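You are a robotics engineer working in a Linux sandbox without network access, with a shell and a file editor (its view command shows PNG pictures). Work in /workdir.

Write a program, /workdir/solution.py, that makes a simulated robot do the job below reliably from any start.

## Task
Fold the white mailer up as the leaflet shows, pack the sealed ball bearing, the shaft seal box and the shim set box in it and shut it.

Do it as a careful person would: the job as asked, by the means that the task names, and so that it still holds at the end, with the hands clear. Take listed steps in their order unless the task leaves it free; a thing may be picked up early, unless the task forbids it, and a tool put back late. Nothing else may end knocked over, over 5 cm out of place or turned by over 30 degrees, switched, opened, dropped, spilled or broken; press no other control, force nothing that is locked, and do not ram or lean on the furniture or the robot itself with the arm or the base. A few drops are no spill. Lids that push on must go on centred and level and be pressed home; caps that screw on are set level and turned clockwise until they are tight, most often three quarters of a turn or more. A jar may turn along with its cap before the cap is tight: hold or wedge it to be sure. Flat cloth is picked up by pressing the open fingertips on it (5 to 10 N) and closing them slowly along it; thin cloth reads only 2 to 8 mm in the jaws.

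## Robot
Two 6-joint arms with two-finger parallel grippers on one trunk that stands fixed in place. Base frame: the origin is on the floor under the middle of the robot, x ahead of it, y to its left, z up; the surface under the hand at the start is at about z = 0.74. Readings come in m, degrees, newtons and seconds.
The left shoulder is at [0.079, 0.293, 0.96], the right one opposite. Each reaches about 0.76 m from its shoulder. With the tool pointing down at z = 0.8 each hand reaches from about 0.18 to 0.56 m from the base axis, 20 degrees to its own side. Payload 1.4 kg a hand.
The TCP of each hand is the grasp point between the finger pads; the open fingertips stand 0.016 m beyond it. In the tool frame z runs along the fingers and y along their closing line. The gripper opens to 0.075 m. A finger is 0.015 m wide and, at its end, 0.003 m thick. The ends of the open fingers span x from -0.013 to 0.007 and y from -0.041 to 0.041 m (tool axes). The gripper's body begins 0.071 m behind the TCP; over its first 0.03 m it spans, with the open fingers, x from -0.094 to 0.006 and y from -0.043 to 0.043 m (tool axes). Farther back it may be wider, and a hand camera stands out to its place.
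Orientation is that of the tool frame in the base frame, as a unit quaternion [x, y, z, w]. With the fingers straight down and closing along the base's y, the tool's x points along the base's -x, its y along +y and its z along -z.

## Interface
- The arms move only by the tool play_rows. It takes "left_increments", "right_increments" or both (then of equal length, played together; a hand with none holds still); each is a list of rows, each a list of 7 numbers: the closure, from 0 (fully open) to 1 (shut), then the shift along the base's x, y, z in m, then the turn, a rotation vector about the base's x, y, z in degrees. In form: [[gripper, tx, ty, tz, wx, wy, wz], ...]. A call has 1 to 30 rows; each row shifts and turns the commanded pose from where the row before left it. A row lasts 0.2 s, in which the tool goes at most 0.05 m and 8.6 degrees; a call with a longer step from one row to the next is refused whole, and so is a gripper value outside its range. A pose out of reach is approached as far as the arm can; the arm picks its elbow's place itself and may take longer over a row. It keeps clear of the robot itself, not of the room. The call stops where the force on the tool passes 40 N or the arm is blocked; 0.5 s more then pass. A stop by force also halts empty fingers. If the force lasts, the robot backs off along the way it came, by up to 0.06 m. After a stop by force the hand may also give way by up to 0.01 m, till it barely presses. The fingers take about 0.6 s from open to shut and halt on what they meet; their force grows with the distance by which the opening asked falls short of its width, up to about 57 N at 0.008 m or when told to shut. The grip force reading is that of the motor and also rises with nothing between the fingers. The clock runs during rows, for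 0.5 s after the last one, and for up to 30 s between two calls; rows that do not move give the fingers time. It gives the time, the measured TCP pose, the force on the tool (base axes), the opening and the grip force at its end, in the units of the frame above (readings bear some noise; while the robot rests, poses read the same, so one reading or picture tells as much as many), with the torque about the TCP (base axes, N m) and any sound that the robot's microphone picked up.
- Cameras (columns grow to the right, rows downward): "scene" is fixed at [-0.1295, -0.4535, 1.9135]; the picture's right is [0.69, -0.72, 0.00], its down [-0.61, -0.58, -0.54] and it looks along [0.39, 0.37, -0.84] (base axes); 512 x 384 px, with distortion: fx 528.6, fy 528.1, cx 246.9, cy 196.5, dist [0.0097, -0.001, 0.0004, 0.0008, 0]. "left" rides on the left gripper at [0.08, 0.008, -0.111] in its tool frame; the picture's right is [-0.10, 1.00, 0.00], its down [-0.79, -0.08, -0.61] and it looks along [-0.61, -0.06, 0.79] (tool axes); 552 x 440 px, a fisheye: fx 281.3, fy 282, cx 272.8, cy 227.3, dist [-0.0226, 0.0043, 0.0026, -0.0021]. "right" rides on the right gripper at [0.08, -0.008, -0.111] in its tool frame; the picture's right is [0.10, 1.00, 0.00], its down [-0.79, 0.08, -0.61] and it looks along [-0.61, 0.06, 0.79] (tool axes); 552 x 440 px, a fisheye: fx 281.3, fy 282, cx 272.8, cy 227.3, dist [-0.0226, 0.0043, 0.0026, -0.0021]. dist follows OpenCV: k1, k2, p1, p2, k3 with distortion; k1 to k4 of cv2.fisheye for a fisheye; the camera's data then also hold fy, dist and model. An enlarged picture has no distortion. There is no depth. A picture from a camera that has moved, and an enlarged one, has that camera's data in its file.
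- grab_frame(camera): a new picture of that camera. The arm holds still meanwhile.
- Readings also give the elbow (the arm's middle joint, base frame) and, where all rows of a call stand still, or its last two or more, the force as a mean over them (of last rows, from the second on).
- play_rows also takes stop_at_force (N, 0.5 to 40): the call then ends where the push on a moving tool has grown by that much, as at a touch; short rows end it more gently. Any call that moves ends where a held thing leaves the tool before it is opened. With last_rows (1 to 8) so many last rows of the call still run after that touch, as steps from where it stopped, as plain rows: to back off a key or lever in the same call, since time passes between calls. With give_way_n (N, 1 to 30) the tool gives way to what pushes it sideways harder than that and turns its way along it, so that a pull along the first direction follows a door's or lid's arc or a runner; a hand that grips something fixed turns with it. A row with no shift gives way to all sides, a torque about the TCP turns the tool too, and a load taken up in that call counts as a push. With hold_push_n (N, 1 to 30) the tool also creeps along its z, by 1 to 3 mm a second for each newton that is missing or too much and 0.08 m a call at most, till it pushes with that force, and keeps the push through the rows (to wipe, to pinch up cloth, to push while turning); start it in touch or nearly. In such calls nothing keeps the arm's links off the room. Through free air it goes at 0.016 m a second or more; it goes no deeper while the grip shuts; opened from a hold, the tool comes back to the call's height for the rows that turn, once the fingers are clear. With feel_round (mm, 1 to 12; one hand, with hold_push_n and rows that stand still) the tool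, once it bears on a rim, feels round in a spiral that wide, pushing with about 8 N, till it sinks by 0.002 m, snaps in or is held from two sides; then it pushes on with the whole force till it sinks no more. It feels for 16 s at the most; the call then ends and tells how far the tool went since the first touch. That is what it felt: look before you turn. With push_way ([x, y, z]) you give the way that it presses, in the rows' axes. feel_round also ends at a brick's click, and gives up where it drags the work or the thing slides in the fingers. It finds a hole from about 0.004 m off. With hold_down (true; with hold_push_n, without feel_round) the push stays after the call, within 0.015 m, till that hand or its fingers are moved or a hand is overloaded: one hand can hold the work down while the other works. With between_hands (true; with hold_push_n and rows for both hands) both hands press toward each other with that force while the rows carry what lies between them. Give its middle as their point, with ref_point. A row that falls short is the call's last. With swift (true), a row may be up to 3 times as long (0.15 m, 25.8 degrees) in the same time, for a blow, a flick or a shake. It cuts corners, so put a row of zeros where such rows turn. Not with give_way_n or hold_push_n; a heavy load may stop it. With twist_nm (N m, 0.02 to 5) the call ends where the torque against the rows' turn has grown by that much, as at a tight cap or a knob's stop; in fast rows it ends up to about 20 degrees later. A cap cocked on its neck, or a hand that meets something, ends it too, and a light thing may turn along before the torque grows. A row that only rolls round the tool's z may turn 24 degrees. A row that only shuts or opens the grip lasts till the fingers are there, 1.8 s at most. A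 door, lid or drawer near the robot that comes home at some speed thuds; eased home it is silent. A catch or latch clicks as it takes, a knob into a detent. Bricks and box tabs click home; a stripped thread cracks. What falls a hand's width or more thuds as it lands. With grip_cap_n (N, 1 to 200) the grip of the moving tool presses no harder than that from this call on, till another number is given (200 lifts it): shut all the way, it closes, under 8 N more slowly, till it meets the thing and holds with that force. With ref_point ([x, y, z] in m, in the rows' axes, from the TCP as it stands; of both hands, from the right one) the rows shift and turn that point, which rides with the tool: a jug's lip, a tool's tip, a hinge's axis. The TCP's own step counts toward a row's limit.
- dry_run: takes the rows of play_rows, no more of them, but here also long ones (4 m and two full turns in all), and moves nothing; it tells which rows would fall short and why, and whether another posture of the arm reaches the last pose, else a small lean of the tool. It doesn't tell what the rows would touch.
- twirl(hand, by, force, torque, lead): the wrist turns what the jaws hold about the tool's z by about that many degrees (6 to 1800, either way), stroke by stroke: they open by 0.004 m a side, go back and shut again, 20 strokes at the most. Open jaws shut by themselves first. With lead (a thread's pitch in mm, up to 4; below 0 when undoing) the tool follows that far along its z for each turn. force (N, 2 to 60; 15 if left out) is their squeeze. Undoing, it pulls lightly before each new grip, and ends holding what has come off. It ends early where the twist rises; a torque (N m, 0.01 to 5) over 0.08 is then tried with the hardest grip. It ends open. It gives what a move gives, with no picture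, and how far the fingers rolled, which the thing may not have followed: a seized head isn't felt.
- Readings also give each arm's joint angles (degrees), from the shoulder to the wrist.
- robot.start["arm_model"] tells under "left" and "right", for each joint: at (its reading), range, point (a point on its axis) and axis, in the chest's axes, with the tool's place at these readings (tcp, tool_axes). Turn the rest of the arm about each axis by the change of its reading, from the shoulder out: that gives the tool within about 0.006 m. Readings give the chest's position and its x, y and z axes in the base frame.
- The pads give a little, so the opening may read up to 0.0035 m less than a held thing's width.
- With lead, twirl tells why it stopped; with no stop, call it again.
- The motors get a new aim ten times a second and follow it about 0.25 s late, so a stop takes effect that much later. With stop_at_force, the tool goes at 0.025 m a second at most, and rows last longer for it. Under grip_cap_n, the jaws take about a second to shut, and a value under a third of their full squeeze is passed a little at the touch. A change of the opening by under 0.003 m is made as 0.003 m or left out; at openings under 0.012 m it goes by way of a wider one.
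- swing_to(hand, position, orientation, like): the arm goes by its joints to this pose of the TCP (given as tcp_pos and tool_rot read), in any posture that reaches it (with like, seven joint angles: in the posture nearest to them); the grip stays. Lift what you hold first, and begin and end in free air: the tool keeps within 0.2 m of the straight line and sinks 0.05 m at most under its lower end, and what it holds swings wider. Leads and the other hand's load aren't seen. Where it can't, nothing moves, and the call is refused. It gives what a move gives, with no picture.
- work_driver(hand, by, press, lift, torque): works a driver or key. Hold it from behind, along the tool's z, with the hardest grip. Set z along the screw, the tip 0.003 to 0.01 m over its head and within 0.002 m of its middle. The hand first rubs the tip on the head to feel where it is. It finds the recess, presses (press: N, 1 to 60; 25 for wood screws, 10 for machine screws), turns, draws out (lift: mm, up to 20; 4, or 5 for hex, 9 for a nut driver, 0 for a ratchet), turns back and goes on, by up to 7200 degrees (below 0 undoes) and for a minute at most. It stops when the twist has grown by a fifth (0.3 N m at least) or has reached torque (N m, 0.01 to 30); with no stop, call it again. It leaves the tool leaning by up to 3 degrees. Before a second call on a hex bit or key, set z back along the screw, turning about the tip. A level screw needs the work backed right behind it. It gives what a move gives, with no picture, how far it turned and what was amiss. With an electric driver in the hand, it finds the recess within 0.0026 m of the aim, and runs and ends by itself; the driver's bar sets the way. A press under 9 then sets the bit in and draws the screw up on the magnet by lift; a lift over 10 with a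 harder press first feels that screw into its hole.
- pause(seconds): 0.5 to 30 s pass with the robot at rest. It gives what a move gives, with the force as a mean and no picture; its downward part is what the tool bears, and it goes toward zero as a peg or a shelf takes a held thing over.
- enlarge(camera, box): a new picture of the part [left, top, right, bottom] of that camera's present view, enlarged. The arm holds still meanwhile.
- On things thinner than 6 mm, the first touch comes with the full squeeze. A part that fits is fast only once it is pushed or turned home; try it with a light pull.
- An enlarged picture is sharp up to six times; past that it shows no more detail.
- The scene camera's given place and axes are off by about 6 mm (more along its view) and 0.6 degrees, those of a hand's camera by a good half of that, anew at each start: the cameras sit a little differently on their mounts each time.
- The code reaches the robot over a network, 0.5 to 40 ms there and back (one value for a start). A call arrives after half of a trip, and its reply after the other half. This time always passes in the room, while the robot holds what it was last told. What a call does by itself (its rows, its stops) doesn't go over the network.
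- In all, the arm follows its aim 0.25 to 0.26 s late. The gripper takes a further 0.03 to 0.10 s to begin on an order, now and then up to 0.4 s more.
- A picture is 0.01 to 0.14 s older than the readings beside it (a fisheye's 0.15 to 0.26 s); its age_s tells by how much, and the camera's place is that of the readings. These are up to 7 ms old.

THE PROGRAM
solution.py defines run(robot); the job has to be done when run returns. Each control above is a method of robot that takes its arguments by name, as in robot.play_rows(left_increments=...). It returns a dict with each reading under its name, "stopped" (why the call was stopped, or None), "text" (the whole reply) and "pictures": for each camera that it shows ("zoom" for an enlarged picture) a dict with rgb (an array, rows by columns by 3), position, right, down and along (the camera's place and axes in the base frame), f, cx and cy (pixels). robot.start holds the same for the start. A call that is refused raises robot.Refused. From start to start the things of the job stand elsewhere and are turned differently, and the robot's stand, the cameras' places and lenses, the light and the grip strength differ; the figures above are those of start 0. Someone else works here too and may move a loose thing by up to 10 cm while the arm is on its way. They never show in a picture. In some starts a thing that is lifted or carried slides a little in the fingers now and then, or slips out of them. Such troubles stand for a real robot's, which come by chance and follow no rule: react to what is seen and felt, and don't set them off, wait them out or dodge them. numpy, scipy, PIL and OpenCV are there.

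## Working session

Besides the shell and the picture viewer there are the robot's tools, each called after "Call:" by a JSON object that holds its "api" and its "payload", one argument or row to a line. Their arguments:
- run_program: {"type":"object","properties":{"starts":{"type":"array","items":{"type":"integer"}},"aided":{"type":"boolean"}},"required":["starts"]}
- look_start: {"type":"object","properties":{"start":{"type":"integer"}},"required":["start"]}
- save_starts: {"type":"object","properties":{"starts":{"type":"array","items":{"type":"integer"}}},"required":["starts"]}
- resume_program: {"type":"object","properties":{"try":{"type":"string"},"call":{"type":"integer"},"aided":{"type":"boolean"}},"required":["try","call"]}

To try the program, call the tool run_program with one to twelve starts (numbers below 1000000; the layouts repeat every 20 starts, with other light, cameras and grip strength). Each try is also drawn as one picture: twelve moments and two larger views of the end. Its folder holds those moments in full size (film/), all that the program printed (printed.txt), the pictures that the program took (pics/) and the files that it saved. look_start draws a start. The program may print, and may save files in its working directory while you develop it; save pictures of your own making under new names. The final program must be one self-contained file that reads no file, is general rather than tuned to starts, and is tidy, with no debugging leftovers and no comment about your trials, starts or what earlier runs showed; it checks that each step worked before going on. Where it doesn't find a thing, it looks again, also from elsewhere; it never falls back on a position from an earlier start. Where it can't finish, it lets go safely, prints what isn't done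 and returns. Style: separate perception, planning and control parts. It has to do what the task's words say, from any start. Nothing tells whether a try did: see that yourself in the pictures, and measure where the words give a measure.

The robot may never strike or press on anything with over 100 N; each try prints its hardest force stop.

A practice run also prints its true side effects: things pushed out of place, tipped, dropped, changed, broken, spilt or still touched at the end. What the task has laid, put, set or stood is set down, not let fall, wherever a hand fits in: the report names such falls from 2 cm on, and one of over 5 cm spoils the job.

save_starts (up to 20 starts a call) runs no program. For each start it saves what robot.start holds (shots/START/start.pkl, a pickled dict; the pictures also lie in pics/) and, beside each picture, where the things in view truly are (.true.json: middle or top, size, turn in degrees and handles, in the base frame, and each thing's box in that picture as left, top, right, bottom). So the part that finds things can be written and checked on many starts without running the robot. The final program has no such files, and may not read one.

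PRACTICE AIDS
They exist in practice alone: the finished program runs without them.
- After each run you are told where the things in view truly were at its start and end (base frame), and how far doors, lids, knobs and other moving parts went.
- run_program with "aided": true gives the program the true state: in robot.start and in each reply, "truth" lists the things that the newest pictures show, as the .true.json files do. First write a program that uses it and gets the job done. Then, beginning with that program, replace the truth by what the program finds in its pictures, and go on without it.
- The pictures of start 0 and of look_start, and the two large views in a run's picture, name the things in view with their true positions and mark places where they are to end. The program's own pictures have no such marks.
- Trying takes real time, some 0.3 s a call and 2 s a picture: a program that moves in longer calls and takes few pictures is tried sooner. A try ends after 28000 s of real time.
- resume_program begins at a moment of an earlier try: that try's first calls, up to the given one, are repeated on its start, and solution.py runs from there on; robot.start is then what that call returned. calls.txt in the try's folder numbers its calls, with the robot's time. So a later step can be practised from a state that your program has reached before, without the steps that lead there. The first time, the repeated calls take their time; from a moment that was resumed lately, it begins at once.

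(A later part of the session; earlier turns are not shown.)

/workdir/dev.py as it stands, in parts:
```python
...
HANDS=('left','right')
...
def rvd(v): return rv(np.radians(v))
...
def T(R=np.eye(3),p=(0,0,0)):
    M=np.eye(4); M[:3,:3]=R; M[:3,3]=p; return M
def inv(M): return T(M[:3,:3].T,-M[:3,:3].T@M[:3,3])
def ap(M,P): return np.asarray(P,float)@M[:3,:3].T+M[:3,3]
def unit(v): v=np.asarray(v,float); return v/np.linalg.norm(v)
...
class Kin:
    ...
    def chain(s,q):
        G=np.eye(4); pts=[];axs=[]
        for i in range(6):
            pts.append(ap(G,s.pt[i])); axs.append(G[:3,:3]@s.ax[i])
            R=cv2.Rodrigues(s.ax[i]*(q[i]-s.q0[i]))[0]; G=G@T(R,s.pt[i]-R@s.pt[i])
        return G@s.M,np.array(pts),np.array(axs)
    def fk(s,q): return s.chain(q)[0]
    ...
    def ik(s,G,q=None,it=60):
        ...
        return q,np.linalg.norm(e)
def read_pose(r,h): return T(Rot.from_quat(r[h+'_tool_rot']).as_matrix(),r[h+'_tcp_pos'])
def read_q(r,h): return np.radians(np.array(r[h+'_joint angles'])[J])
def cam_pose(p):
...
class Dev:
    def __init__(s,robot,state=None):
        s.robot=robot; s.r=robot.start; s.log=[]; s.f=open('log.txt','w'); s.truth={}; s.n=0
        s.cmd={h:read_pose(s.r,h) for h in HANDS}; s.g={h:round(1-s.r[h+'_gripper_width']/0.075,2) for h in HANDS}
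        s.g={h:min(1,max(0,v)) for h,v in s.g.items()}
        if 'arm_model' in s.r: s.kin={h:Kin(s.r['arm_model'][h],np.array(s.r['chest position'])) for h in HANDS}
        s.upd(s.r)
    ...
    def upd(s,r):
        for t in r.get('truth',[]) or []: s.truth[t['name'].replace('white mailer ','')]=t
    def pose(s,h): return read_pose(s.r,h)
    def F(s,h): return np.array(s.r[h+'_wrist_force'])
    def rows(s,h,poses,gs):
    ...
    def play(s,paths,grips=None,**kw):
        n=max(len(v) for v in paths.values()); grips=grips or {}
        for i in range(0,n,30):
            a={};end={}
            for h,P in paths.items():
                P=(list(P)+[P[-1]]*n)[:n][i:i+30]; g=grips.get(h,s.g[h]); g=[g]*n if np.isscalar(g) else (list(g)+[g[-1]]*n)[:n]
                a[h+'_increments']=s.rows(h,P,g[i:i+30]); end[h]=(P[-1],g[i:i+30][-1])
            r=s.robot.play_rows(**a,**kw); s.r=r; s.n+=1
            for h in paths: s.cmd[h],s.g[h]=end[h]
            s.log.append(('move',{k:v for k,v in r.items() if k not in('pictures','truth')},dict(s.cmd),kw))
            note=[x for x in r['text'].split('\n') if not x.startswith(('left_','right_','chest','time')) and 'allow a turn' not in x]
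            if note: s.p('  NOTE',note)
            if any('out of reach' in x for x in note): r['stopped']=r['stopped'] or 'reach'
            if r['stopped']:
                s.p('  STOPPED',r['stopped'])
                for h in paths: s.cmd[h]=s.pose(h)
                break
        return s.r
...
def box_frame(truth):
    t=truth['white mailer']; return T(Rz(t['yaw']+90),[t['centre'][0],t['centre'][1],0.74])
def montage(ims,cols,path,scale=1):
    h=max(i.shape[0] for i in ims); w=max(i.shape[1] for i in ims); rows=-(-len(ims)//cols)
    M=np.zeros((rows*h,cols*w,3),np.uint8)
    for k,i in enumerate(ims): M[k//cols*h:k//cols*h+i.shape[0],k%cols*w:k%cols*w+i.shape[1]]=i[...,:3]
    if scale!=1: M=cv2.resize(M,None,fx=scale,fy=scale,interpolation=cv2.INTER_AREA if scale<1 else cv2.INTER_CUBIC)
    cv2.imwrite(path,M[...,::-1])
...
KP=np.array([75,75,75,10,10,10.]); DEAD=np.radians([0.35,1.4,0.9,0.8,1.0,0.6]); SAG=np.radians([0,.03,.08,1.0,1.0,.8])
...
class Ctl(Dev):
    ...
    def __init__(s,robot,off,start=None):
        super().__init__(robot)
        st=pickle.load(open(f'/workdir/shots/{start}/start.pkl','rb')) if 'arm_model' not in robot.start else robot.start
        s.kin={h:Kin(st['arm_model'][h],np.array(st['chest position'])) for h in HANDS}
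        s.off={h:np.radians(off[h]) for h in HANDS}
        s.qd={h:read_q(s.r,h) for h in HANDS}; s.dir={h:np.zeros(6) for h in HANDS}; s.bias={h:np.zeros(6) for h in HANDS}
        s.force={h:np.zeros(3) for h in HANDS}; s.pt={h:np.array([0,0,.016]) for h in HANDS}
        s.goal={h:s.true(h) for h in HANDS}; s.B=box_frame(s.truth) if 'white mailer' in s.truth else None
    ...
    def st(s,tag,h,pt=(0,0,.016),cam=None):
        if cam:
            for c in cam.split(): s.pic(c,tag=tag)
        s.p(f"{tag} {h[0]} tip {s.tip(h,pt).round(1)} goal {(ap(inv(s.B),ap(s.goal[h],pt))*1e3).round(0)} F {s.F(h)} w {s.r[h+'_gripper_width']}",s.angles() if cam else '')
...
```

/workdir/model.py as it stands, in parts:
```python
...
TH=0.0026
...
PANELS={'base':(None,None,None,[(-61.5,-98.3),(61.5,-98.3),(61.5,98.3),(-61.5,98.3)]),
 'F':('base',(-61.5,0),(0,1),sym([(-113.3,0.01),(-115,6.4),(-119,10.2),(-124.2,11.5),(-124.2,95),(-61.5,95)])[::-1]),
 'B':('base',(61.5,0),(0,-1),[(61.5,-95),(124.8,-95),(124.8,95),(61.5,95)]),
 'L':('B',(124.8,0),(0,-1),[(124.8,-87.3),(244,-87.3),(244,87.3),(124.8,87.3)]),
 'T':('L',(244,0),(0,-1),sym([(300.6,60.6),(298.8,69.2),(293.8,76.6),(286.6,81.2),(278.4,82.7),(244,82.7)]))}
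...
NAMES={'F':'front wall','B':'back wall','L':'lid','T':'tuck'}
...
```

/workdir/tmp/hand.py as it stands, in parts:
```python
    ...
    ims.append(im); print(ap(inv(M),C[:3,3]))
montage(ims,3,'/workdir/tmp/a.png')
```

```bash
cd /workdir && cat > sim.py <<'E'
"""own rough offline model (from measurements) with a fake robot API, for checking motions"""
import mujoco, pickle, copy
from dev import *
from model import PANELS, NAMES, TH
from scipy.spatial import ConvexHull
f=lambda v:' '.join(f'{x:.6g}' for x in np.ravel(v))
def boxv(a,b): return np.array([[x,y,z] for x in (a[0],b[0]) for y in (a[1],b[1]) for z in (a[2],b[2])],float)
def cylv(c,r,z0,z1,n=10): return np.array([[c[0]+r*np.cos(t),c[1]+r*np.sin(t),z] for t in np.arange(n)*2*np.pi/n for z in (z0,z1)])
FING=np.array([(-5,0,16),(7,0,16),(-5,2.6,16),(7,2.6,16),(7,0,-60),(7,24,-48),(7,24,-60),(-85,0,-52),(-85,24,-52),(-85,0,-60),(-85,24,-60)],float)
HAND={'palm':boxv((-94,-43,-88),(6,43,-62)),'motor':cylv((-44.5,0),29,-200,-88),'stick':boxv((-16,-5,-116),(70,5,-106)),'cam':boxv((68,-14,-124),(96,14,-96))}
HL={'F':190,'B':190,'L':175,'T':165,'FE':57,'BE':57,'O':123,'I':117,'W':110}
class Refused(Exception): pass
class Sim:
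    Refused=Refused
    def __init__(s,pose=(.33,0,0),err=0.,seed=0,share=.65,stiff=1.05,mu=1.2,items=(),start=11):
        rng=np.random.default_rng(seed); st=pickle.load(open(f'/workdir/shots/{start}/start.pkl','rb')); s.model=st['arm_model']
        s.kin={h:Kin(st['arm_model'][h],np.array([0,0,.96])) for h in HANDS}; s.share=share
        s.off={h:np.radians(rng.normal(0,1,6)*err*np.array([.15,.1,.12,.3,.3,.3])) for h in HANDS}
        s.V={}; A=[]; act=[]; eq=[]; W=[]
        def mesh(n,V,extra=''): s.V[n]=np.array(V); A.append(f'<mesh name="{n}" vertex="{f(V)}"/>'); return f'<geom name="{n}" type="mesh" mesh="{n}" {extra}/>'
        for h,bit in zip(HANDS,(2,4)):
            K=s.kin[h]; x=''; ct=f'contype="{bit}" conaffinity="1" priority="1"'
            for j in range(6):
                x+=f'<body name="{h}{j}" gravcomp="1"><inertial pos="{f(K.pt[min(j+1,5)])}" mass="{[.5,1,.7,.3,.3,.4][j]}" diaginertia=".001 .001 .001"/><joint name="{h}{j}" pos="{f(K.pt[j])}" axis="{f(K.ax[j])}" armature=".03" damping="{[5,5,5,1,1,1][j]}" frictionloss="{DEAD[j]*KP[j]}" solimpfriction=".999 .9999 .001" solreffriction=".004 1"/>'
                act.append(f'<position name="{h}{j}" joint="{h}{j}" kp="{KP[j]}"/>')
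            for n,V in HAND.items(): x+=mesh(f'{h[0]}_{n}',ap(K.M,V/1e3),ct+' friction=".5"')
            for sg,n in ((1,'p'),(-1,'m')):
                x+=f'<body name="{h}{n}" gravcomp="1"><inertial pos="{f(K.M[:3,3])}" mass=".05" diaginertia="1e-5 1e-5 1e-5"/><joint name="{h}{n}" type="slide" axis="{f(sg*K.M[:3,1])}" range="0 .0375" damping="300" armature=".2"/>'+mesh(f'{h[0]}_f{n}',ap(K.M,FING*[1,sg,1]/1e3),ct+f' friction="{mu} .005" condim="4"')+'</body>'
                act.append(f'<position name="{h}{n}" joint="{h}{n}" kp="14000" forcerange="-57 57"/>')
            eq.append(f'<joint joint1="{h}p" joint2="{h}m" solref=".004 1" solimp=".99 .999 .001"/>'); W.append(x+'</body>'*6)
        s.hinges=[n for n in PANELS if n!='base']; s.k=np.array([stiff*HL[n if n in HL else ('I' if n[1:]=='T' else n[1:])]/1e3 for n in s.hinges])
        def body(n):
            par,pt,ax,out=PANELS[n]; V=np.array([(u/1e3,v/1e3,z) for u,v in out for z in (0,TH)])
            if n[1:] in ('T','I'): V[:,1]=np.sign(V[:,1])*np.clip(abs(V[:,1]),*((.1615,.1679) if n[1]=='T' else (.168,.2287)))
            g=mesh('c_'+n,V,'density="175" friction=".45"')
            if par is None: x=f'<body name="base" pos="{pose[0]} {pose[1]} .74" euler="0 0 {np.radians(pose[2])}"><freejoint name="card"/>'
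            else:
                k=s.k[s.hinges.index(n)]; x=f'<body name="{n}"><joint name="{n}" pos="{pt[0]/1e3} {pt[1]/1e3} {TH/2}" axis="{ax[0]} {ax[1]} 0" stiffness="{k}" damping="{k*.02}" armature="2e-5" frictionloss="{k*.06}" solimpfriction=".9999 .9999 .001" solreffriction=".004 1" range="-2.2 3.08"/>'
            return x+g+''.join(body(c) for c in PANELS if PANELS[c][0]==n)+'</body>'
        W.append(body('base')); s.items=[i[0] for i in items]
        for n,p,yaw in items:
            V,ms={'sealed ball bearing':(cylv((0,0),27.5,-10,10,16),.2),'shaft seal box':(boxv((-25,-25,-9),(25,25,9)),.03),'shim set box':(boxv((-35,-20,-8.5),(35,20,8.5)),.05)}[n]
            W.append(f'<body name="{n}" pos="{p[0]} {p[1]} .7505" euler="0 0 {np.radians(yaw)}"><freejoint/>'+mesh('i_'+n,V/1e3,f'mass="{ms}" friction=".45"')+'</body>')
        xml=f'''<mujoco><compiler angle="radian" autolimits="true"/><option timestep=".002" integrator="implicitfast" cone="elliptic" impratio="10"/><default><geom solref=".004 1" solimp=".99 .999 .001"/></default><asset>{''.join(A)}</asset>
<worldbody><geom name="table" type="plane" size="1 1 .1" pos="0 0 .74" friction=".45"/>{''.join(W)}</worldbody><equality>{''.join(eq)}</equality><actuator>{''.join(act)}</actuator></mujoco>'''
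        s.m=m=mujoco.MjModel.from_xml_string(xml); s.d=d=mujoco.MjData(m)
        s.qa={h:[m.joint(f'{h}{j}').qposadr[0] for j in range(6)] for h in HANDS}; s.ca={h:m.actuator(f'{h}0').id for h in HANDS}
        s.ha=np.array([m.joint(n).qposadr[0] for n in s.hinges]); n=len(s.ha); s.rest=np.zeros(n); s.anchor=np.zeros(n); s.sg=np.ones(n); s.latched=set()
        s.q={h:s.kin[h].q0.copy() for h in HANDS}; s.cmd={h:s.kin[h].M.copy() for h in HANDS}; s.w={h:.0375 for h in HANDS}
        for h in HANDS:
            d.qpos[s.qa[h]]=s.off[h]; d.ctrl[s.ca[h]:s.ca[h]+6]=s.off[h]; d.ctrl[s.ca[h]+6:s.ca[h]+8]=.0375
            for n in 'pm': d.qpos[m.joint(h+n).qposadr[0]]=.0375
        s.ims=[]; s.touch={}; s.view=(-35,30); s.warn=set(); s.step(5); s.start=dict(s.read(),arm_model=s.model,truth=s.truth(),sim=True)
    def step(s,n=1):
        m,d=s.m,s.d
        for _ in range(n):
            mujoco.mj_step(m,d,10); th=d.qpos[s.ha]; y=np.radians(15)
            flip=(th-s.rest)*s.sg<-y; s.anchor[flip]=s.rest[flip]; s.sg[flip]*=-1
            s.rest=s.sg*np.maximum(s.sg*s.rest,s.sg*s.anchor+s.share*(s.sg*(th-s.anchor)-y)); m.qpos_spring[s.ha]=s.rest
            for sd in 'lr':
                ix=[s.hinges.index(sd+c) for c in 'OTI']
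                if sd not in s.latched and th[ix].sum()>4.3:
                    p=ap(inv(s.body('base')),ap(s.body(sd+'I'),[0,(.229 if sd=='l' else -.229),TH/2]))
                    if abs(abs(p[1])-.0917)<.003 and p[2]<.006 and abs(th[ix[0]]-np.pi/2)<.12: s.latched.add(sd)
                if sd in s.latched:
                    m.qpos_spring[s.ha[ix]]=np.pi/2
                    for i in ix: m.jnt_stiffness[m.joint(s.hinges[i]).id]=5; m.dof_damping[m.joint(s.hinges[i]).dofadr[0]]=.05
    def contacts(s):
        out={}; F=np.zeros(6)
        for i in range(s.d.ncon):
            c=s.d.contact[i]; a,b=sorted(s.m.geom(g).name for g in c.geom)
            if b=='table' and a[0] in 'ci': continue
            mujoco.mj_contactForce(s.m,s.d,i,F); out[a+'|'+b]=out.get(a+'|'+b,0)+F[0]
        return out
    def body(s,n): b=s.d.body(n); return T(b.xmat.reshape(3,3),b.xpos)
    def read(s):
        r={'time':s.d.time,'stopped':None,'text':'','chest position':[0,0,.96]}
        for h in HANDS:
            q=s.d.qpos[s.qa[h]]+s.kin[h].q0-s.off[h]; M=s.kin[h].fk(q); a=np.zeros(7); a[J]=np.degrees(q)
            r.update({h+'_tcp_pos':M[:3,3].round(4),h+'_tool_rot':Rot.from_matrix(M[:3,:3]).as_quat(),h+'_joint angles':a.round(1),h+'_wrist_force':np.zeros(3),h+'_gripper_width':round(float(s.d.joint(h+'p').qpos[0]+s.d.joint(h+'m').qpos[0]),4)})
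        return r
    def truth(s):
        B=s.body('base'); yaw=lambda M:float(np.degrees(np.arctan2(M[1,0],M[0,0])))
        t=[{'name':'white mailer','centre':ap(B,[0,0,TH/2]).round(3).tolist(),'yaw':round(yaw(B)-90),'tilt':round(np.degrees(np.arccos(min(1,B[2,2]))))}]
        t+=[{'name':'white mailer '+NAMES[n],'now':float(np.degrees(s.d.qpos[a]))} for n,a in zip(s.hinges,s.ha)]
        return t+[{'name':n,'centre':s.body(n)[:3,3].round(3).tolist(),'yaw':round(yaw(s.body(n))),'tilt':round(np.degrees(np.arccos(min(1,s.body(n)[2,2]))))} for n in s.items]
    def clear(s):
        segs={}
        for h in HANDS:
            M,p,a=s.kin[h].chain(s.q[h]); L=[(p[2],p[3],.035),(p[3],p[4],.04),(ap(M,[-.0445,0,-.19]),ap(M,[-.0445,0,-.09]),.03),(p[4],p[4]-a[4]*.05*np.sign(a[4]@(p[5]-p[4])),.035)]
            P=[(x+(y-x)*t,r) for x,y,r in L for t in np.linspace(0,1,6)]+[(x,0.) for x in ap(M,[[x,y,z] for x in (-.094,-.044,.006) for y in (-.043,0,.043) for z in (-.06,-.088)]+[[0,0,.016],[.085,0,-.111],[.04,0,-.111]])]
            segs[h]=(np.array([x for x,r in P]),np.array([r for x,r in P]))
            X,r=segs[h]
            if ((X[:,0]-r<.165)&(X[:,2]-r<.895)).any(): s.warn.add('plank '+h)
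            if ((X[:,2]-r<.745)&(r>0)).any(): s.warn.add('table '+h)
        (X,r),(Y,q)=segs['left'],segs['right']; return (np.linalg.norm(X[:,None]-Y,axis=2)-r[:,None]-q).min()
    def play_rows(s,left_increments=None,right_increments=None,grip_cap_n=None,**kw):
        rows={h:v for h,v in (('left',left_increments),('right',right_increments)) if v}; n=len(list(rows.values())[0]); d=s.d; gap=1
        for h in rows:
            if grip_cap_n: s.m.actuator_forcerange[s.ca[h]+6:s.ca[h]+8,0]=-min(57,grip_cap_n)
        for i in range(n):
            q0=dict(s.q); wg={}
            for h,R in rows.items():
                r=np.array(R[i]); C=s.cmd[h]; s.cmd[h]=T(rvd(r[4:])@C[:3,:3],C[:3,3]+r[1:4]); s.q[h],e=s.kin[h].ik(s.cmd[h],s.q[h]); wg[h]=(1-r[0])*.0375-(.004 if r[0]>=1 else 0)
                if e>2e-3: s.warn.add('reach '+h)
            for k in range(10):
                for h in rows:
                    d.ctrl[s.ca[h]:s.ca[h]+6]=q0[h]+(s.q[h]-q0[h])*(k+1)/10-s.kin[h].q0+s.off[h]; s.w[h]+=np.clip(wg[h]-s.w[h],-.00125,.00125); d.ctrl[s.ca[h]+6:s.ca[h]+8]=s.w[h]
                s.step()
            gap=min(gap,s.clear())
            for k,v in s.contacts().items(): s.touch[k]=max(v,s.touch.get(k,0))
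        for k in range(25):
            for h in rows: s.w[h]+=np.clip(wg[h]-s.w[h],-.00125,.00125); d.ctrl[s.ca[h]+6:s.ca[h]+8]=s.w[h]
            s.step()
        if gap<.02: s.warn.add(f'arms {gap*1e3:.0f}')
        return s.read()
    def pause(s,seconds): s.step(10); return s.read()
    def grab_frame(s,camera): return dict(s.read(),truth=s.truth(),pictures={camera:{'rgb':s.render()}})
    def report(s):
        t=' '.join(f'{k.replace("c_","")}:{v:.0f}' for k,v in s.touch.items() if v>.3 and 'fm|' +k[-4:-2]+'fp' not in k)+(' WARN '+str(s.warn) if s.warn else ''); s.touch={}; s.warn=set(); return t
    def render(s,W=420,H=360,sc=900):
        az,el=np.radians(s.view); fw=np.array([np.cos(el)*np.cos(az),np.cos(el)*np.sin(az),-np.sin(el)]); rt=unit(np.cross(fw,[0,0,1])); R=np.array([rt,np.cross(fw,rt),fw]); c=s.body('base')[:3,3]+[.03,0,.07]
        im=np.full((H,W,3),(50,95,65),np.uint8); zb=np.full((H,W),9.); idb=np.zeros((H,W),int)
        if not hasattr(s,'hull'): s.hull={n:ConvexHull(V) for n,V in s.V.items()}
        for gi,(n,V) in enumerate(s.V.items()):
            M=s.body(s.m.body(s.m.geom(n).bodyid[0]).name); X=(ap(M,V)-c)@R.T; P=X[:,:2]*sc+[W/2,H/2]; col=np.array({'c':(240,235,220),'l':(90,110,200),'r':(200,100,90),'i':(220,200,40)}[n[0]])
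            for t,e in zip(s.hull[n].simplices,s.hull[n].equations):
                N=R@M[:3,:3]@e[:3]
                if N[2]>-1e-3: continue
                x0,y0=np.maximum(P[t].min(0).astype(int),0); x1,y1=np.minimum(P[t].max(0).astype(int)+2,[W,H])
                if x1<=x0 or y1<=y0: continue
                mk=np.zeros((y1-y0,x1-x0),np.uint8); cv2.fillConvexPoly(mk,((P[t]-[x0,y0])*16).astype(np.int32),1,shift=4); yy,xx=np.mgrid[y0:y1,x0:x1]
                z=np.clip(X[t[0],2]-(N[0]*(xx-P[t[0],0])+N[1]*(yy-P[t[0],1]))/sc/N[2],X[t,2].min(),X[t,2].max()); k=(mk>0)&(z<zb[y0:y1,x0:x1])
                zb[y0:y1,x0:x1][k]=z[k]; idb[y0:y1,x0:x1][k]=gi+1; im[y0:y1,x0:x1][k]=col*(.55+.45*max(0,N@unit([.4,-.6,-.7])))
        im[1:,1:][(idb[1:,1:]!=idb[:-1,1:])|(idb[1:,1:]!=idb[1:,:-1])]=20
        return im
    def snap(s): return (mujoco.MjData.__copy__(s.d) if hasattr(s.d,'__copy__') else copy.deepcopy(s.d),)
if __name__=='__main__':
    t=time.time(); s=Sim(); s.step(100); print(time.time()-t); t=time.time(); s.step(100); print('2 s sim:',time.time()-t,s.truth()[:3]); montage([s.render()],1,'/workdir/tmp/a.png')
E
python3 sim.py
```

```text
0.06423401832580566
2 s sim: 0.048319101333618164 [{'name': 'white mailer', 'centre': [0.33, -0.0, 0.741], 'yaw': -90, 'tilt': 0}, {'name': 'white mailer front wall', 'now': 9.704574135741493e-06}, {'name': 'white mailer back wall', 'now': -3.1322120581399445e-07}]
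```

View /workdir/tmp/a.png

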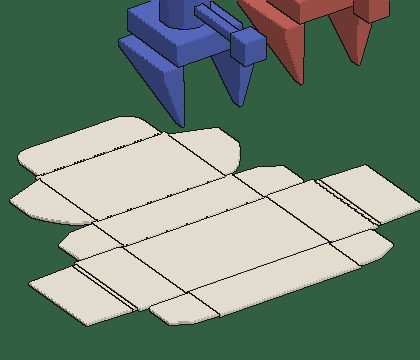

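```bash
mkdir -p /workdir/src && cd /workdir/src && cat > a_geometry.py <<'E'
"""Folds the white mailer, packs the three parts in it and shuts it.

The file has four parts: geometry, perception, planning and control.
Poses are 4 x 4 matrices in metres. Places on the mailer are in millimetres in its own frame:
the origin is under the middle of its floor, u runs toward the lid, v to the left and z up.
"""
from collections import namedtuple

import cv2
import numpy as np
from scipy.ndimage import map_coordinates
from scipy.optimize import least_squares
from scipy.spatial.transform import Rotation

# ======================================================================================
# Geometry
# ======================================================================================

HANDS = ("left", "right")
OTHER = {"left": "right", "right": "left"}
SIGN = {"left": 1, "right": -1}
MM = 1e-3


def unit(v):
    v = np.asarray(v, float)
    return v / np.linalg.norm(v)


def exp_rot(vector):
    return cv2.Rodrigues(np.asarray(vector, float).reshape(3))[0]


def log_rot(rot):
    return Rotation.from_matrix(rot).as_rotvec()


def rot_x(degrees):
    return exp_rot([np.radians(degrees), 0, 0])


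def rot_y(degrees):
    return exp_rot([0, np.radians(degrees), 0])


def rot_z(degrees):
    return exp_rot([0, 0, np.radians(degrees)])


def sind(degrees):
    return np.sin(np.radians(degrees))


def cosd(degrees):
    return np.cos(np.radians(degrees))


def pose(rot=np.eye(3), place=(0, 0, 0)):
    out = np.eye(4)
    out[:3, :3], out[:3, 3] = rot, place
    return out


def inverse(p):
    return pose(p[:3, :3].T, -p[:3, :3].T @ p[:3, 3])


def apply(p, points):
    return np.asarray(points, float) @ p[:3, :3].T + p[:3, 3]


def blend(a, b, t):
    rot = exp_rot(t * log_rot(b[:3, :3] @ a[:3, :3].T)) @ a[:3, :3]
    return pose(rot, a[:3, 3] * (1 - t) + b[:3, 3] * t)


def apart(a, b):
    """The distance (m) and the angle (degrees) between two poses."""
    return np.linalg.norm(b[:3, 3] - a[:3, 3]), np.degrees(np.linalg.norm(log_rot(b[:3, :3] @ a[:3, :3].T)))


def nearest_rotation(matrix):
    u, _, vt = np.linalg.svd(matrix)
    return u @ vt


def heading(p):
    return np.degrees(np.arctan2(p[1, 0], p[0, 0]))


def spaced(start, end, step):
    """Evenly spaced values after start, up to and with end."""
    return np.linspace(start, end, max(1, int(np.ceil(abs(end - start) / step))) + 1)[1:]


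# ---- The arms

JOINTS = [0, 1, 3, 4, 5, 6]
STIFFNESS = np.array([75, 75, 75, 10, 10, 10.0])
DEAD_BAND = np.radians([0.35, 1.4, 0.9, 0.8, 1.0, 0.6])
SAG = np.radians([0, 0.03, 0.08, 1.0, 1.0, 0.8])


class Chain:
    """The kinematics of one arm."""

    def __init__(self, model, chest):
        self.home = np.radians(np.array(model["at"])[JOINTS])
        self.limits = np.radians(np.array(model["range"])[JOINTS])
        self.points = np.array(model["point"])[JOINTS] + chest
        self.axes = np.array([unit(model["axis"][j]) for j in JOINTS])
        self.tool = pose(nearest_rotation(np.array(model["tool_axes"]).T), np.array(model["tcp"]) + chest)

    def links(self, q):
        """The tool's pose, and a point on each joint's axis with that axis."""
        rot, shift = np.eye(3), np.zeros(3)
        points, axes = np.empty((6, 3)), np.empty((6, 3))
        for j in range(6):
            points[j], axes[j] = rot @ self.points[j] + shift, rot @ self.axes[j]
            rot = rot @ exp_rot(self.axes[j] * (q[j] - self.home[j]))
            shift = points[j] - rot @ self.points[j]
        return pose(rot, shift) @ self.tool, points, axes

    def forward(self, q):
        return self.links(q)[0]

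    def jacobian(self, q):
        tool, points, axes = self.links(q)
        return tool, np.vstack([np.cross(axes, tool[:3, 3] - points).T, axes.T])

    def solve(self, goal, q):
        """The joint angles near q that come closest to the goal, and how far they miss it."""
        weight = np.array([1, 1, 1, 0.2, 0.2, 0.2])
        low, high = self.limits[:, 0] + 0.04, self.limits[:, 1] - 0.04
        for _ in range(40):
            tool, jac = self.jacobian(q)
            miss = np.r_[goal[:3, 3] - tool[:3, 3], log_rot(goal[:3, :3] @ tool[:3, :3].T)] * weight
            if np.linalg.norm(miss) < 3e-5:
                break
            jac = jac * weight[:, None]
            step = np.linalg.solve(jac.T @ jac + 1e-5 * np.eye(6), jac.T @ miss)
            held = ((q <= low) & (step < 0)) | ((q >= high) & (step > 0))
            if held.any():
                jac = jac * ~held
                step = np.linalg.solve(jac.T @ jac + 1e-5 * np.eye(6), jac.T @ miss)
            q = np.clip(q + step * min(1, 0.4 / max(1e-9, abs(step).max())), low, high)
        return q, np.linalg.norm(miss)

    def sag(self, q):
        """How far the arm's weight bends each joint beyond its reading."""
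        tool, points, axes = self.links(q)
        centres = np.array([points[0], (points[1] + points[2]) / 2, (points[2] + points[3]) / 2,
                            points[3], points[4], apply(tool, [-0.04, 0, -0.1])])
        masses = np.array([0, 1.5, 1.0, 0.45, 0.4, 0.7])
        outer = np.cumsum(masses[::-1])[::-1]
        lever = np.cumsum((centres * masses[:, None])[::-1], 0)[::-1] - outer[:, None] * points
        return SAG * 9.81 * (lever[:, 0] * axes[:, 1] - lever[:, 1] * axes[:, 0])


def read_pose(reply, hand):
    return pose(Rotation.from_quat(reply[hand + "_tool_rot"]).as_matrix(), reply[hand + "_tcp_pos"])


def read_joints(reply, hand):
    return np.radians(np.array(reply[hand + "_joint angles"])[JOINTS])


# ---- The mailer: its panels as they lie in the flat blank (mm)

CARD = 2.6
Panel = namedtuple("Panel", "parent hinge axis outline")


def mirrored(outline):
    return [(u, -v) for u, v in outline][::-1]


def make_panels():
    ear = [(64.6, 94.8), (122, 94.8), (120.1, 127.5), (106, 152.3), (69, 152.3), (64.6, 148.2)]
    wing = [(127.2, 86.8), (237.4, 86.8), (218.3, 140.7), (176.6, 140.7), (161.8, 132), (150.8, 124.2),
            (139.6, 114.2), (132.6, 105.2), (128.4, 96.2)]
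    front = [(-61.5, 95), (-124.2, 95), (-124.2, 11.5), (-119, 10.2), (-115, 6.4), (-113.3, 0.5)]
    tuck = [(300.6, 60.6), (298.8, 69.2), (293.8, 76.6), (286.6, 81.2), (278.4, 82.7), (244, 82.7)]
    panels = {
        "floor": Panel(None, None, None, [(-61.5, -98.3), (61.5, -98.3), (61.5, 98.3), (-61.5, 98.3)]),
        "front wall": Panel("floor", (-61.5, 0), (0, 1), front + mirrored(front)),
        "back wall": Panel("floor", (61.5, 0), (0, -1), [(61.5, -95), (124.8, -95), (124.8, 95), (61.5, 95)]),
        "lid": Panel("back wall", (124.8, 0), (0, -1), [(124.8, -87.3), (244, -87.3), (244, 87.3), (124.8, 87.3)]),
        "tuck": Panel("lid", (244, 0), (0, -1), tuck + mirrored(tuck)),
    }
    for side, sign in SIGN.items():
        for name, parent, hinge, outline in (
                ("front ear", "front wall", 94.8, [(-u, v) for u, v in ear][::-1]),
                ("back ear", "back wall", 94.8, ear),
                ("outer wall", "floor", 98.3,
                 [(-61.5, 98.3), (61.5, 98.3), (62.8, 104.5), (62.8, 161.4), (-62.8, 161.4), (-62.8, 104.5)]),
                ("wall top", side + " outer wall", 161.4, [(-58.6, 161.4), (58.6, 161.4), (58.5, 168), (-58.5, 168)]),
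                ("inner wall", side + " wall top", 168, [(-58.5, 168), (58.5, 168), (55.8, 228.9), (-55.8, 228.9)]),
                ("lid wing", "lid", 86.8, wing)):
            panels[side + " " + name] = Panel(parent, (0, sign * hinge), (sign, 0),
                                              outline if sign > 0 else mirrored(outline))
    return panels


PANELS = make_panels()


def panel_pose(name, angles):
    """Takes points of the flat blank to where a panel carries them at these fold angles."""
    panel = PANELS[name]
    if panel.parent is None:
        return np.eye(4)
    rot = exp_rot(np.radians(angles.get(name, 0)) * np.array([*panel.axis, 0.0]))
    hinge = np.array([*panel.hinge, CARD / 2]) * MM
    return panel_pose(panel.parent, angles) @ pose(rot, hinge - rot @ hinge)


E
cat > d_arms.py <<'E'
# ======================================================================================
# Control
# ======================================================================================

class Trouble(Exception):
    """A step that did not work and cannot be mended."""


class Arm:
    """What one arm is asked to do, and the corrections that make it do so."""

    def __init__(self, hand, start):
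        self.hand = hand
        self.chain = Chain(start["arm_model"][hand], np.array(start["chest position"]))
        self.offset = np.zeros(6)
        self.gap = OPEN
        self.restart(start)

    def restart(self, reply):
        """Takes up the arm where it stands."""
        self.q = read_joints(reply, self.hand)
        self.command = read_pose(reply, self.hand)
        self.side = np.zeros(6)
        self.trim = np.zeros(6)
        self.load = np.zeros(6)

    def true_pose(self, q):
        return self.chain.forward(q + self.offset + self.chain.sag(q))

    def joints_for(self, goal, near):
        error = self.offset + self.chain.sag(near)
        q, miss = self.chain.solve(goal, near + error)
        return q - error, miss

    def step_to(self, q, load):
        """The commands that bring the joints to q against their friction, with a load on the tool."""
        self.side = np.clip(self.side + (q - self.q) / np.radians(0.15), -1, 1)
        self.q, self.load = q, load
        torque = self.chain.jacobian(q)[1].T @ load
        aim = q + DEAD_BAND * self.side + self.trim + torque / STIFFNESS
        goal = self.chain.forward(np.clip(aim, self.chain.limits[:, 0] + 0.01, self.chain.limits[:, 1] - 0.01))
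        distance, angle = apart(self.command, goal)
        count = int(max(distance / 0.048, angle / 8.4)) + 1
        start, rows = self.command, []
        for i in range(count):
            aim = blend(start, goal, (i + 1) / count)
            turn = np.degrees(log_rot(aim[:3, :3] @ self.command[:3, :3].T))
            rows.append([1 - self.gap / OPEN, *(aim[:3, 3] - self.command[:3, 3]), *turn])
            self.command = aim
        return rows

    def rows_for(self, ways):
        rows = []
        for way in ways:
            start, q, gap, load = self.true_pose(self.q), self.q, self.gap, self.load
            goal = start if way.pose is None else way.pose
            new_gap = gap if way.gap is None else way.gap
            new_load = load if way.load is None else way.load
            distance, angle = apart(start, goal)
            count = int(np.ceil(max(distance / (way.step * MM), angle / 6.5, way.rows, 1) - 0.05))
            if way.free:
                end = self.joints_for(goal, self.seed_for(goal))[0]
                count = max(count, int(np.ceil(abs(end - q).max() / np.radians(6.5))))
            for i in range(1, count + 1):
                t = i / count
                self.gap = gap + (new_gap - gap) * t
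                if way.free:
                    joints = q + (end - q) * t
                elif way.pose is None:
                    joints = q
                else:
                    joints = self.joints_for(blend(start, goal, t), self.q)[0]
                rows += self.step_to(joints, load + (new_load - load) * t)
        return rows

    def seed_for(self, goal):
        """The posture from which the goal is reached best."""
        seeds = [np.r_[self.chain.home[:5], roll] for roll in np.radians([-80, 0, 80])]
        return min((self.chain.solve(goal, seed) for seed in seeds), key=lambda found: round(found[1], 4))[0]


class Arms:
    """Moves both arms along paths of true poses."""

    def __init__(self, robot):
        self.robot = robot
        self.reply = robot.start
        self.arm = {hand: Arm(hand, robot.start) for hand in HANDS}

    def where(self, hand):
        return self.arm[hand].true_pose(read_joints(self.reply, hand))

    def aim(self, hand):
        return self.arm[hand].true_pose(self.arm[hand].q)

    def opening(self, hand):
        return self.reply[hand + "_gripper_width"] / MM

    def move(self, paths, **options):
        """Plays a list of ways for each hand, both at once."""
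        return self.play({hand: self.arm[hand].rows_for(ways) for hand, ways in paths.items()}, **options)

    def play(self, rows, **options):
        count = max(len(part) for part in rows.values())
        for part in rows.values():
            part += [[part[-1][0], 0, 0, 0, 0, 0, 0]] * (count - len(part))
        for first in range(0, count, 30):
            chunk = {hand + "_increments": [[float(x) for x in row] for row in part[first:first + 30]]
                     for hand, part in rows.items()}
            self.reply = self.robot.play_rows(**chunk, **options)
            if self.reply["stopped"] or "out of reach" in self.reply["text"]:
                for hand in rows:
                    self.arm[hand].restart(self.reply)
                return False
        return True

    def settle(self, *hands, within=1.0):
        """Trims the joints of free hands till they stand where they are meant to."""
        for _ in range(3):
            rows = {}
            for hand in hands:
                arm = self.arm[hand]
                if apart(self.where(hand), self.aim(hand))[0] < within * MM:
                    continue
                miss = arm.q - read_joints(self.reply, hand)
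                off = abs(miss) >= np.radians(0.12)
                pulling = np.sign(miss) * arm.side > 0.99
                arm.trim += np.where(off, miss * np.where(pulling, 0.9, 0.3), 0)
                arm.side = np.where(off, np.sign(miss), arm.side)
                rows[hand] = arm.step_to(arm.q, arm.load) + arm.step_to(arm.q, arm.load)
            if not rows:
                return
            self.play(rows)

    def wait(self, seconds):
        self.reply = self.robot.pause(seconds=seconds)


E
cat > c_plan.py <<'E'
# ======================================================================================
# Planning
# ======================================================================================

OPEN = 75.0
DOWN = np.diag([-1.0, 1.0, -1.0])
MIRROR = np.diag([1.0, -1.0, 1.0, 1.0])
TIP = (1, 0, 16)

# One leg of a path: the pose, jaw opening (mm) and load (N, N m) to end with (None: as they are),
# the longest step (mm), the least number of rows, and whether to go by the joints.
Way = namedtuple("Way", "pose gap load step rows free", defaults=(None, None, None, 25, 1, False))
NO_LOAD = np.zeros(6)


def tool(yaw=0, out=0, lean=0):
    """The right hand pointing down, turned by yaw, with its wrist out to its side and leaning toward the robot."""
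    return rot_y(-lean) @ rot_x(out) @ rot_z(yaw) @ DOWN


class Station:
    """Paths on the mailer. They are written for the right hand and mirrored for the left."""

    def __init__(self, frame, hand):
        self.frame = frame
        self.flip = MIRROR if hand == "left" else np.eye(4)

    def pose(self, rot, place, point=TIP, carrier=np.eye(4)):
        """The pose that has a point of the tool at a place, perhaps on a panel that carries it."""
        local = pose(rot, (np.array(place, float) - rot @ np.array(point, float)) * MM)
        return self.frame @ self.flip @ carrier @ local @ self.flip

    def way(self, rot, place, point=TIP, carrier=np.eye(4), push=None, twist=(0, 0, 0), **options):
        goal = self.pose(rot, place, point, carrier)
        if push is not None:
            force = (self.frame @ self.flip)[:3, :3] @ np.array(push, float)
            lever = (goal @ self.flip)[:3, :3] @ np.array(point, float) * MM
            torque = (self.frame @ self.flip)[:3, :3] @ np.array(twist, float) * np.linalg.det(self.flip)
            options["load"] = np.r_[force, np.cross(lever, force) + torque]
        return Way(goal, **options)


E
cat > ../lab.py <<'E'
"""dev harness: loads src/ parts, adds truth-based eyes, logging, checkpoints"""
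import sys,glob,pickle,os,time,copy
sys.path.insert(0,'/workdir')
for _f in sorted(glob.glob('/workdir/src/[a-z]_*.py')): exec(compile(open(_f).read(),_f,'exec'),globals())
import dev
np.set_printoptions(precision=1,suppress=True,linewidth=170)
class Tap:
    """wraps the robot: counts calls, logs notes and pictures"""
    def __init__(s,robot,start_no=11):
        s.robot=robot; s.Refused=robot.Refused; s.start=dict(robot.start); s.n=0; s.log=[]; s.truth={}; s.sim=hasattr(robot,'report'); s.tag=''; s.last=s.start
        s.f=sys.stdout if s.sim else open('log.txt','w'); s.resumed='arm_model' not in s.start
        if s.resumed: s.start['arm_model']=pickle.load(open(f'/workdir/shots/{start_no}/start.pkl','rb'))['arm_model']; s.start.setdefault('chest position',[0,0,.96])
        s.upd(s.start)
    def p(s,*a): print(*a,file=s.f,flush=True)
    def upd(s,r):
        for t in r.get('truth') or []: s.truth[t['name'].replace('white mailer ','')]=t
    def __getattr__(s,name):
        def call(**k):
            r=getattr(s.robot,name)(**k); s.n+=1; s.upd(r); lite={a:b for a,b in r.items() if a not in('pictures','truth')}
            if name in('grab_frame','enlarge'): s.log.append(('pic',k['camera'],dict(list(r['pictures'].values())[0]),r.get('truth'),s.last,s.tag))
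            elif name!='dry_run':
                s.last=lite; s.log.append(('move',lite,name,s.tag))
                note=[x for x in r['text'].split('\n') if x and not x.startswith(('left_','right_','chest','time')) and 'allow a turn' not in x]
                if note or r['stopped']: s.p('  NOTE',s.n,r['stopped'],str(note)[:300])
            return r
        return call
    def angles(s,names=None):
        ab=lambda n:''.join(w[0] for w in n.split()).upper(); t=s.truth['white mailer']
        return ' '.join(f"{ab(n)}={x['now']:.0f}" for n,x in sorted(s.truth.items()) if 'now' in x and abs(x['now'])>1.5)+f" box {t['centre'][0]*1e3:.0f},{t['centre'][1]*1e3:.0f},{t['centre'][2]*1e3-740:.0f} y{t['yaw']+90:.0f} t{t['tilt']}"
    def save(s):
        if s.sim:
            ims=[]
            for l in s.log:
                if l[0]=='pic' and l[2]['rgb'] is not None: im=l[2]['rgb'].copy(); cv2.putText(im,l[5],(4,16),0,.5,(255,255,0),1); ims.append(im)
            if ims: dev.montage(ims[-12:],4,'/workdir/tmp/a.png',.85)
        else: pickle.dump((s.start,s.log),open('log.pkl','wb'))
class Lab:
    def __init__(s,robot,start_no=11,off=dev.OFF11):
        s.tap=Tap(robot,start_no); s.arms=Arms(s.tap); s.done=[]; s.frame=None; s.mem={}
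        if not s.tap.sim:
            for h in HANDS: s.arms.arm[h].offset=np.radians(off[h])
        if s.tap.resumed:
            c=pickle.load(open(f"/workdir/ck/{start_no}_{s.tap.start['time']:.1f}_{s.key(s.tap.start)}.pkl",'rb'))
            for h in HANDS: s.arms.arm[h].__dict__.update(c['arms'][h])
            s.done=c['done']; s.tap.truth={**c['truth'],**s.tap.truth}; s.tap.n=c['n']; s.mem=c['mem']
        s.no=start_no; s.locate()
    def key(s,r): return '%d'%abs(round(1e4*(r['left_tcp_pos'][0]+3*r['right_tcp_pos'][1])))
    def locate(s): s.frame=dev.box_frame(s.tap.truth); return s.frame
    def angle(s,n): return s.tap.truth[n]['now'] if n in s.tap.truth else 0.
    def st(s,hand): return Station(s.frame,hand)
    def see(s,tag,hand='right',cam=None,pt=TIP,real=True):
        s.tap.tag=tag
        if s.tap.sim or real: s.tap.grab_frame(camera=cam or hand)
        a=s.arms; t=lambda P:apply(inverse(s.frame)@P,np.array(pt)*MM)/MM
        s.tap.p(f"[{s.tap.n}] {tag} {hand[0]} tip{t(a.where(hand))} err{t(a.where(hand))-t(a.aim(hand))} w{a.opening(hand):.1f}",s.tap.angles() if s.tap.sim or real else '',s.tap.robot.report() if s.tap.sim else '')
    def stage(s,name,fn,*a):
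        if name in s.done: return
        fn(s,*a); s.done.append(name)
        if not s.tap.sim:
            s.arms.wait(.5); r=s.arms.reply; os.makedirs('/workdir/ck',exist_ok=True)
            pickle.dump(dict(arms={h:{k:v for k,v in s.arms.arm[h].__dict__.items() if k!='chain'} for h in HANDS},done=s.done,truth=s.tap.truth,n=s.tap.n,mem=s.mem),open(f"/workdir/ck/{s.no}_{r['time']:.1f}_{s.key(r)}.pkl",'wb'))
        s.tap.p(f'== {name} done: call {s.tap.n} t={s.arms.reply["time"]:.0f}')
E
cat > ../exp.py <<'E'
from lab import *
def park(L,*hands,z=.97):
    P={}
    for h in hands:
        a=L.arms.aim(h); up=a.copy(); up[2,3]=max(up[2,3],.90)
        P[h]=[Way(up,load=NO_LOAD),Way(Station(np.eye(4),h).pose(tool(30,10),[330,-240,z*1e3]),free=True,step=40)]
    L.arms.move(P)
def hold_ways(L,h,u,v,lean=0,out=30,high=110):
    S=L.st(h); R=tool(90,out,lean); pt=(7,0,16)
    return [S.way(R,[u,v,high],pt,gap=0,free=True,step=40),S.way(R,[u,v,12],pt)],lambda F:[S.way(R,[u,v,CARD],pt,step=4),S.way(R,[u,v,CARD],pt,push=[0,0,-F],rows=3)]
def hold(L,h,u,v,F=15,lean=0,out=30,high=110,also={}):
    a,b=hold_ways(L,h,u,v,lean,out,high); L.arms.move({h:a,**also}); L.arms.settle(h,*also); L.arms.move({h:b(F)})
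def unhold(L,h,dz=100):
    a=L.arms.aim(h); up=a.copy(); up[2,3]+=.012; hi=a.copy(); hi[2,3]+=dz*MM
    L.arms.move({h:[Way(load=NO_LOAD,rows=2),Way(up,step=6),Way(hi)]})
LO=(1,-37.5,16)
def wing_lift(L,h='right'):
    S=L.st(h); U=197; R=tool(0,12,0); name=h+' lid wing'
    hold(L,OTHER[h],190,-50,high=60,out=35,also={h:[S.way(R,[U,-152,60],LO,gap=75,free=True,step=40),S.way(R,[U,-152,8],LO)]})
    arc=lambda a,r:[U,-86.8-r*cosd(a),1.3+r*sind(a)]
    for k in range(4):
        L.arms.move({h:[S.way(R,[U,-152,6],LO,step=10),S.way(R,[U,-152,-1.5],LO,step=4)]})
        L.arms.move({h:[S.way(R,[U,-139.5,-1],LO,step=3,push=[0,7,0])]})
        L.arms.move({h:[S.way(R,arc(a,54),LO,step=5,push=[0,5,0]) for a in range(5,61,5)]})
        L.see('wing up',h,pt=LO)
        if L.angle(name)>30: break
        L.arms.move({h:[S.way(R,[U,-155,40],LO,load=NO_LOAD)]})
    L.arms.move({h:[S.way(R,arc(60,46),LO,load=NO_LOAD,step=5),S.way(R,arc(75,46),LO,step=5),S.way(R,[U,-140,50],LO,step=10),S.way(R,[U,-150,80],LO)]})
    unhold(L,OTHER[h],60)
    L.see('wing free',h,pt=LO)
def back_wall(L,h='right'):
    L.locate(); S=L.st(h); w0=L.angle(h+' lid wing')
    R=rot_z(8)@tool(0,90,0)
    def way(b,l,w,d=24,**k): return S.way(R,[200,-86.8-d,1.3],carrier=panel_pose('right lid wing',{'back wall':b,'lid':l,'right lid wing':w}),**k)
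    hold(L,OTHER[h],-20,-45,18,lean=15,high=60,also={h:[way(0,0,w0,100,gap=24,free=True),way(0,0,w0,62)]})
    L.arms.move({h:[way(0,0,w0,step=8)]}); L.arms.settle(h)
    L.arms.move({h:[Way(gap=0,rows=3)]},grip_cap_n=40)
    L.see('pinched',h)
    def lid(b): return np.interp(b,[0,45,90,170],[0,0,-28,-106])
    def wing(b): return np.interp(b,[0,170],[w0,45])
    b0=0
    for b1 in (45,90,130,168):
        L.arms.move({h:[way(b,lid(b),wing(b),step=15) for b in spaced(b0,b1,5)]}); b0=b1
        L.see(f'back {b1}',h,OTHER[h])
    L.arms.wait(6)
    L.arms.move({h:[way(168-t*70,-104+t*44,45-t*40,step=15) for t in spaced(0,1,.1)]+[way(98,-60,w) for w in (-5,-15,-5,0)]})
    L.see('back return',h,OTHER[h])
    L.arms.move({h:[Way(gap=30,rows=3),way(98,-60,0,85,step=15)]},grip_cap_n=200)
    L.see('back free',h,OTHER[h])
    unhold(L,OTHER[h],150)
    park(L,*HANDS); L.see('parked',h)
STAGES=[('wing',wing_lift),('back',back_wall)]
def run(robot,upto=None):
    L=Lab(robot)
    try:
        for n,f,*a in STAGES:
            L.stage(n,f,*a)
            if n==upto: break
    finally: L.tap.save()
    return L
if __name__=='__main__':
    import sim; run(sim.Sim(pose=(.331,0,0)),*sys.argv[1:])
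E
cd /workdir && time python3 exp.py
```

```text
[9] wing up r tip[ 171.  -141.    -3.8] err[-13.8 -22.8 -49.3] w75.3  box 331,1,1 y0 t0 r_fm|table:42 L|l_fp:10 L|l_fm:9 rW|r_fm:8 WARN {'table right'}
[14] wing up r tip[ 171.  -141.3   -3.7] err[-13.7 -23.1 -49.3] w75.3  box 331,1,1 y0 t0 r_fm|table:34 L|l_fp:9 L|l_fm:8 rW|r_fm:5 WARN {'table right'}
[19] wing up r tip[ 170.6 -141.4   -3.6] err[-14.1 -23.2 -49.2] w75.3  box 331,1,1 y0 t0 r_fm|table:34 L|l_fp:9 L|l_fm:8 rW|r_fm:5 WARN {'table right'}
[24] wing up r tip[ 170.6 -141.4   -3.6] err[-14.1 -23.2 -49.2] w75.3  box 331,1,1 y0 t0 r_fm|table:34 L|l_fp:9 L|l_fm:8 rW|r_fm:5 WARN {'table right'}
[28] wing free r tip[ 174.5 -147.2    0. ] err[-12.9   5.6 -78.3] w75.0  box 331,1,1 y0 t0 r_fm|table:39 L|l_fp:9 L|l_fm:8 rW|r_fm:5 WARN {'table right'}
== wing done: call 28 t=59
[39] pinched r tip[ 169.5 -103.9   34.6] err[ 4.8  2.7 32.8] w-4.2  box 331,1,1 y0 t0 r_fm|table:113 r_palm|table:83 r_cam|table:67 base|l_fp:19 WARN {'table right'}
[41] back 45 r tip[261.9 -60.4  34.7] err[106.2  49.8 -68.2] w-4.2  box 331,1,1 y0 t0 r_palm|table:132 base|l_fp:19 r_cam|table:28 WARN {'table right'}
[43] back 90 r tip[422.2 -33.7 222.2] err[334.   75.1  86.6] w-4.2  box 331,1,1 y0 t0 base|l_fp:19
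[45] back 130 r tip[414.4   4.7 258.6] err[371.5 111.2 135.6] w-4.2  box 331,1,1 y0 t0 base|l_fp:19
[47] back 168 r tip[390.3  60.  208.5] err[372.7 163.9 119.1] w-4.2  box 331,1,1 y0 t0 base|l_fp:19
[50] back return r tip[281.  -59.4  70.5] err[169.1  51.  -39.7] w-4.2  box 331,1,1 y0 t0 base|l_fp:19 r_cam|table:36 WARN {'table right'}
[52] back free r tip[280.3 -69.2  83.6] err[169.3  95.4 -24.1] w30.0  box 331,1,1 y0 t0 r_cam|table:34 base|l_fp:19 WARN {'table right'}
[55] parked r tip[ 276.9 -182.2  220.2] err[278.   58.9  -9.8] w30.0  box 331,1,1 y0 t0 r_cam|table:33 base|l_fp:18 WARN {'table right'}
== back done: call 55 t=99
real	0m6.500s
user	0m6.355s
sys	0m0.155s
```

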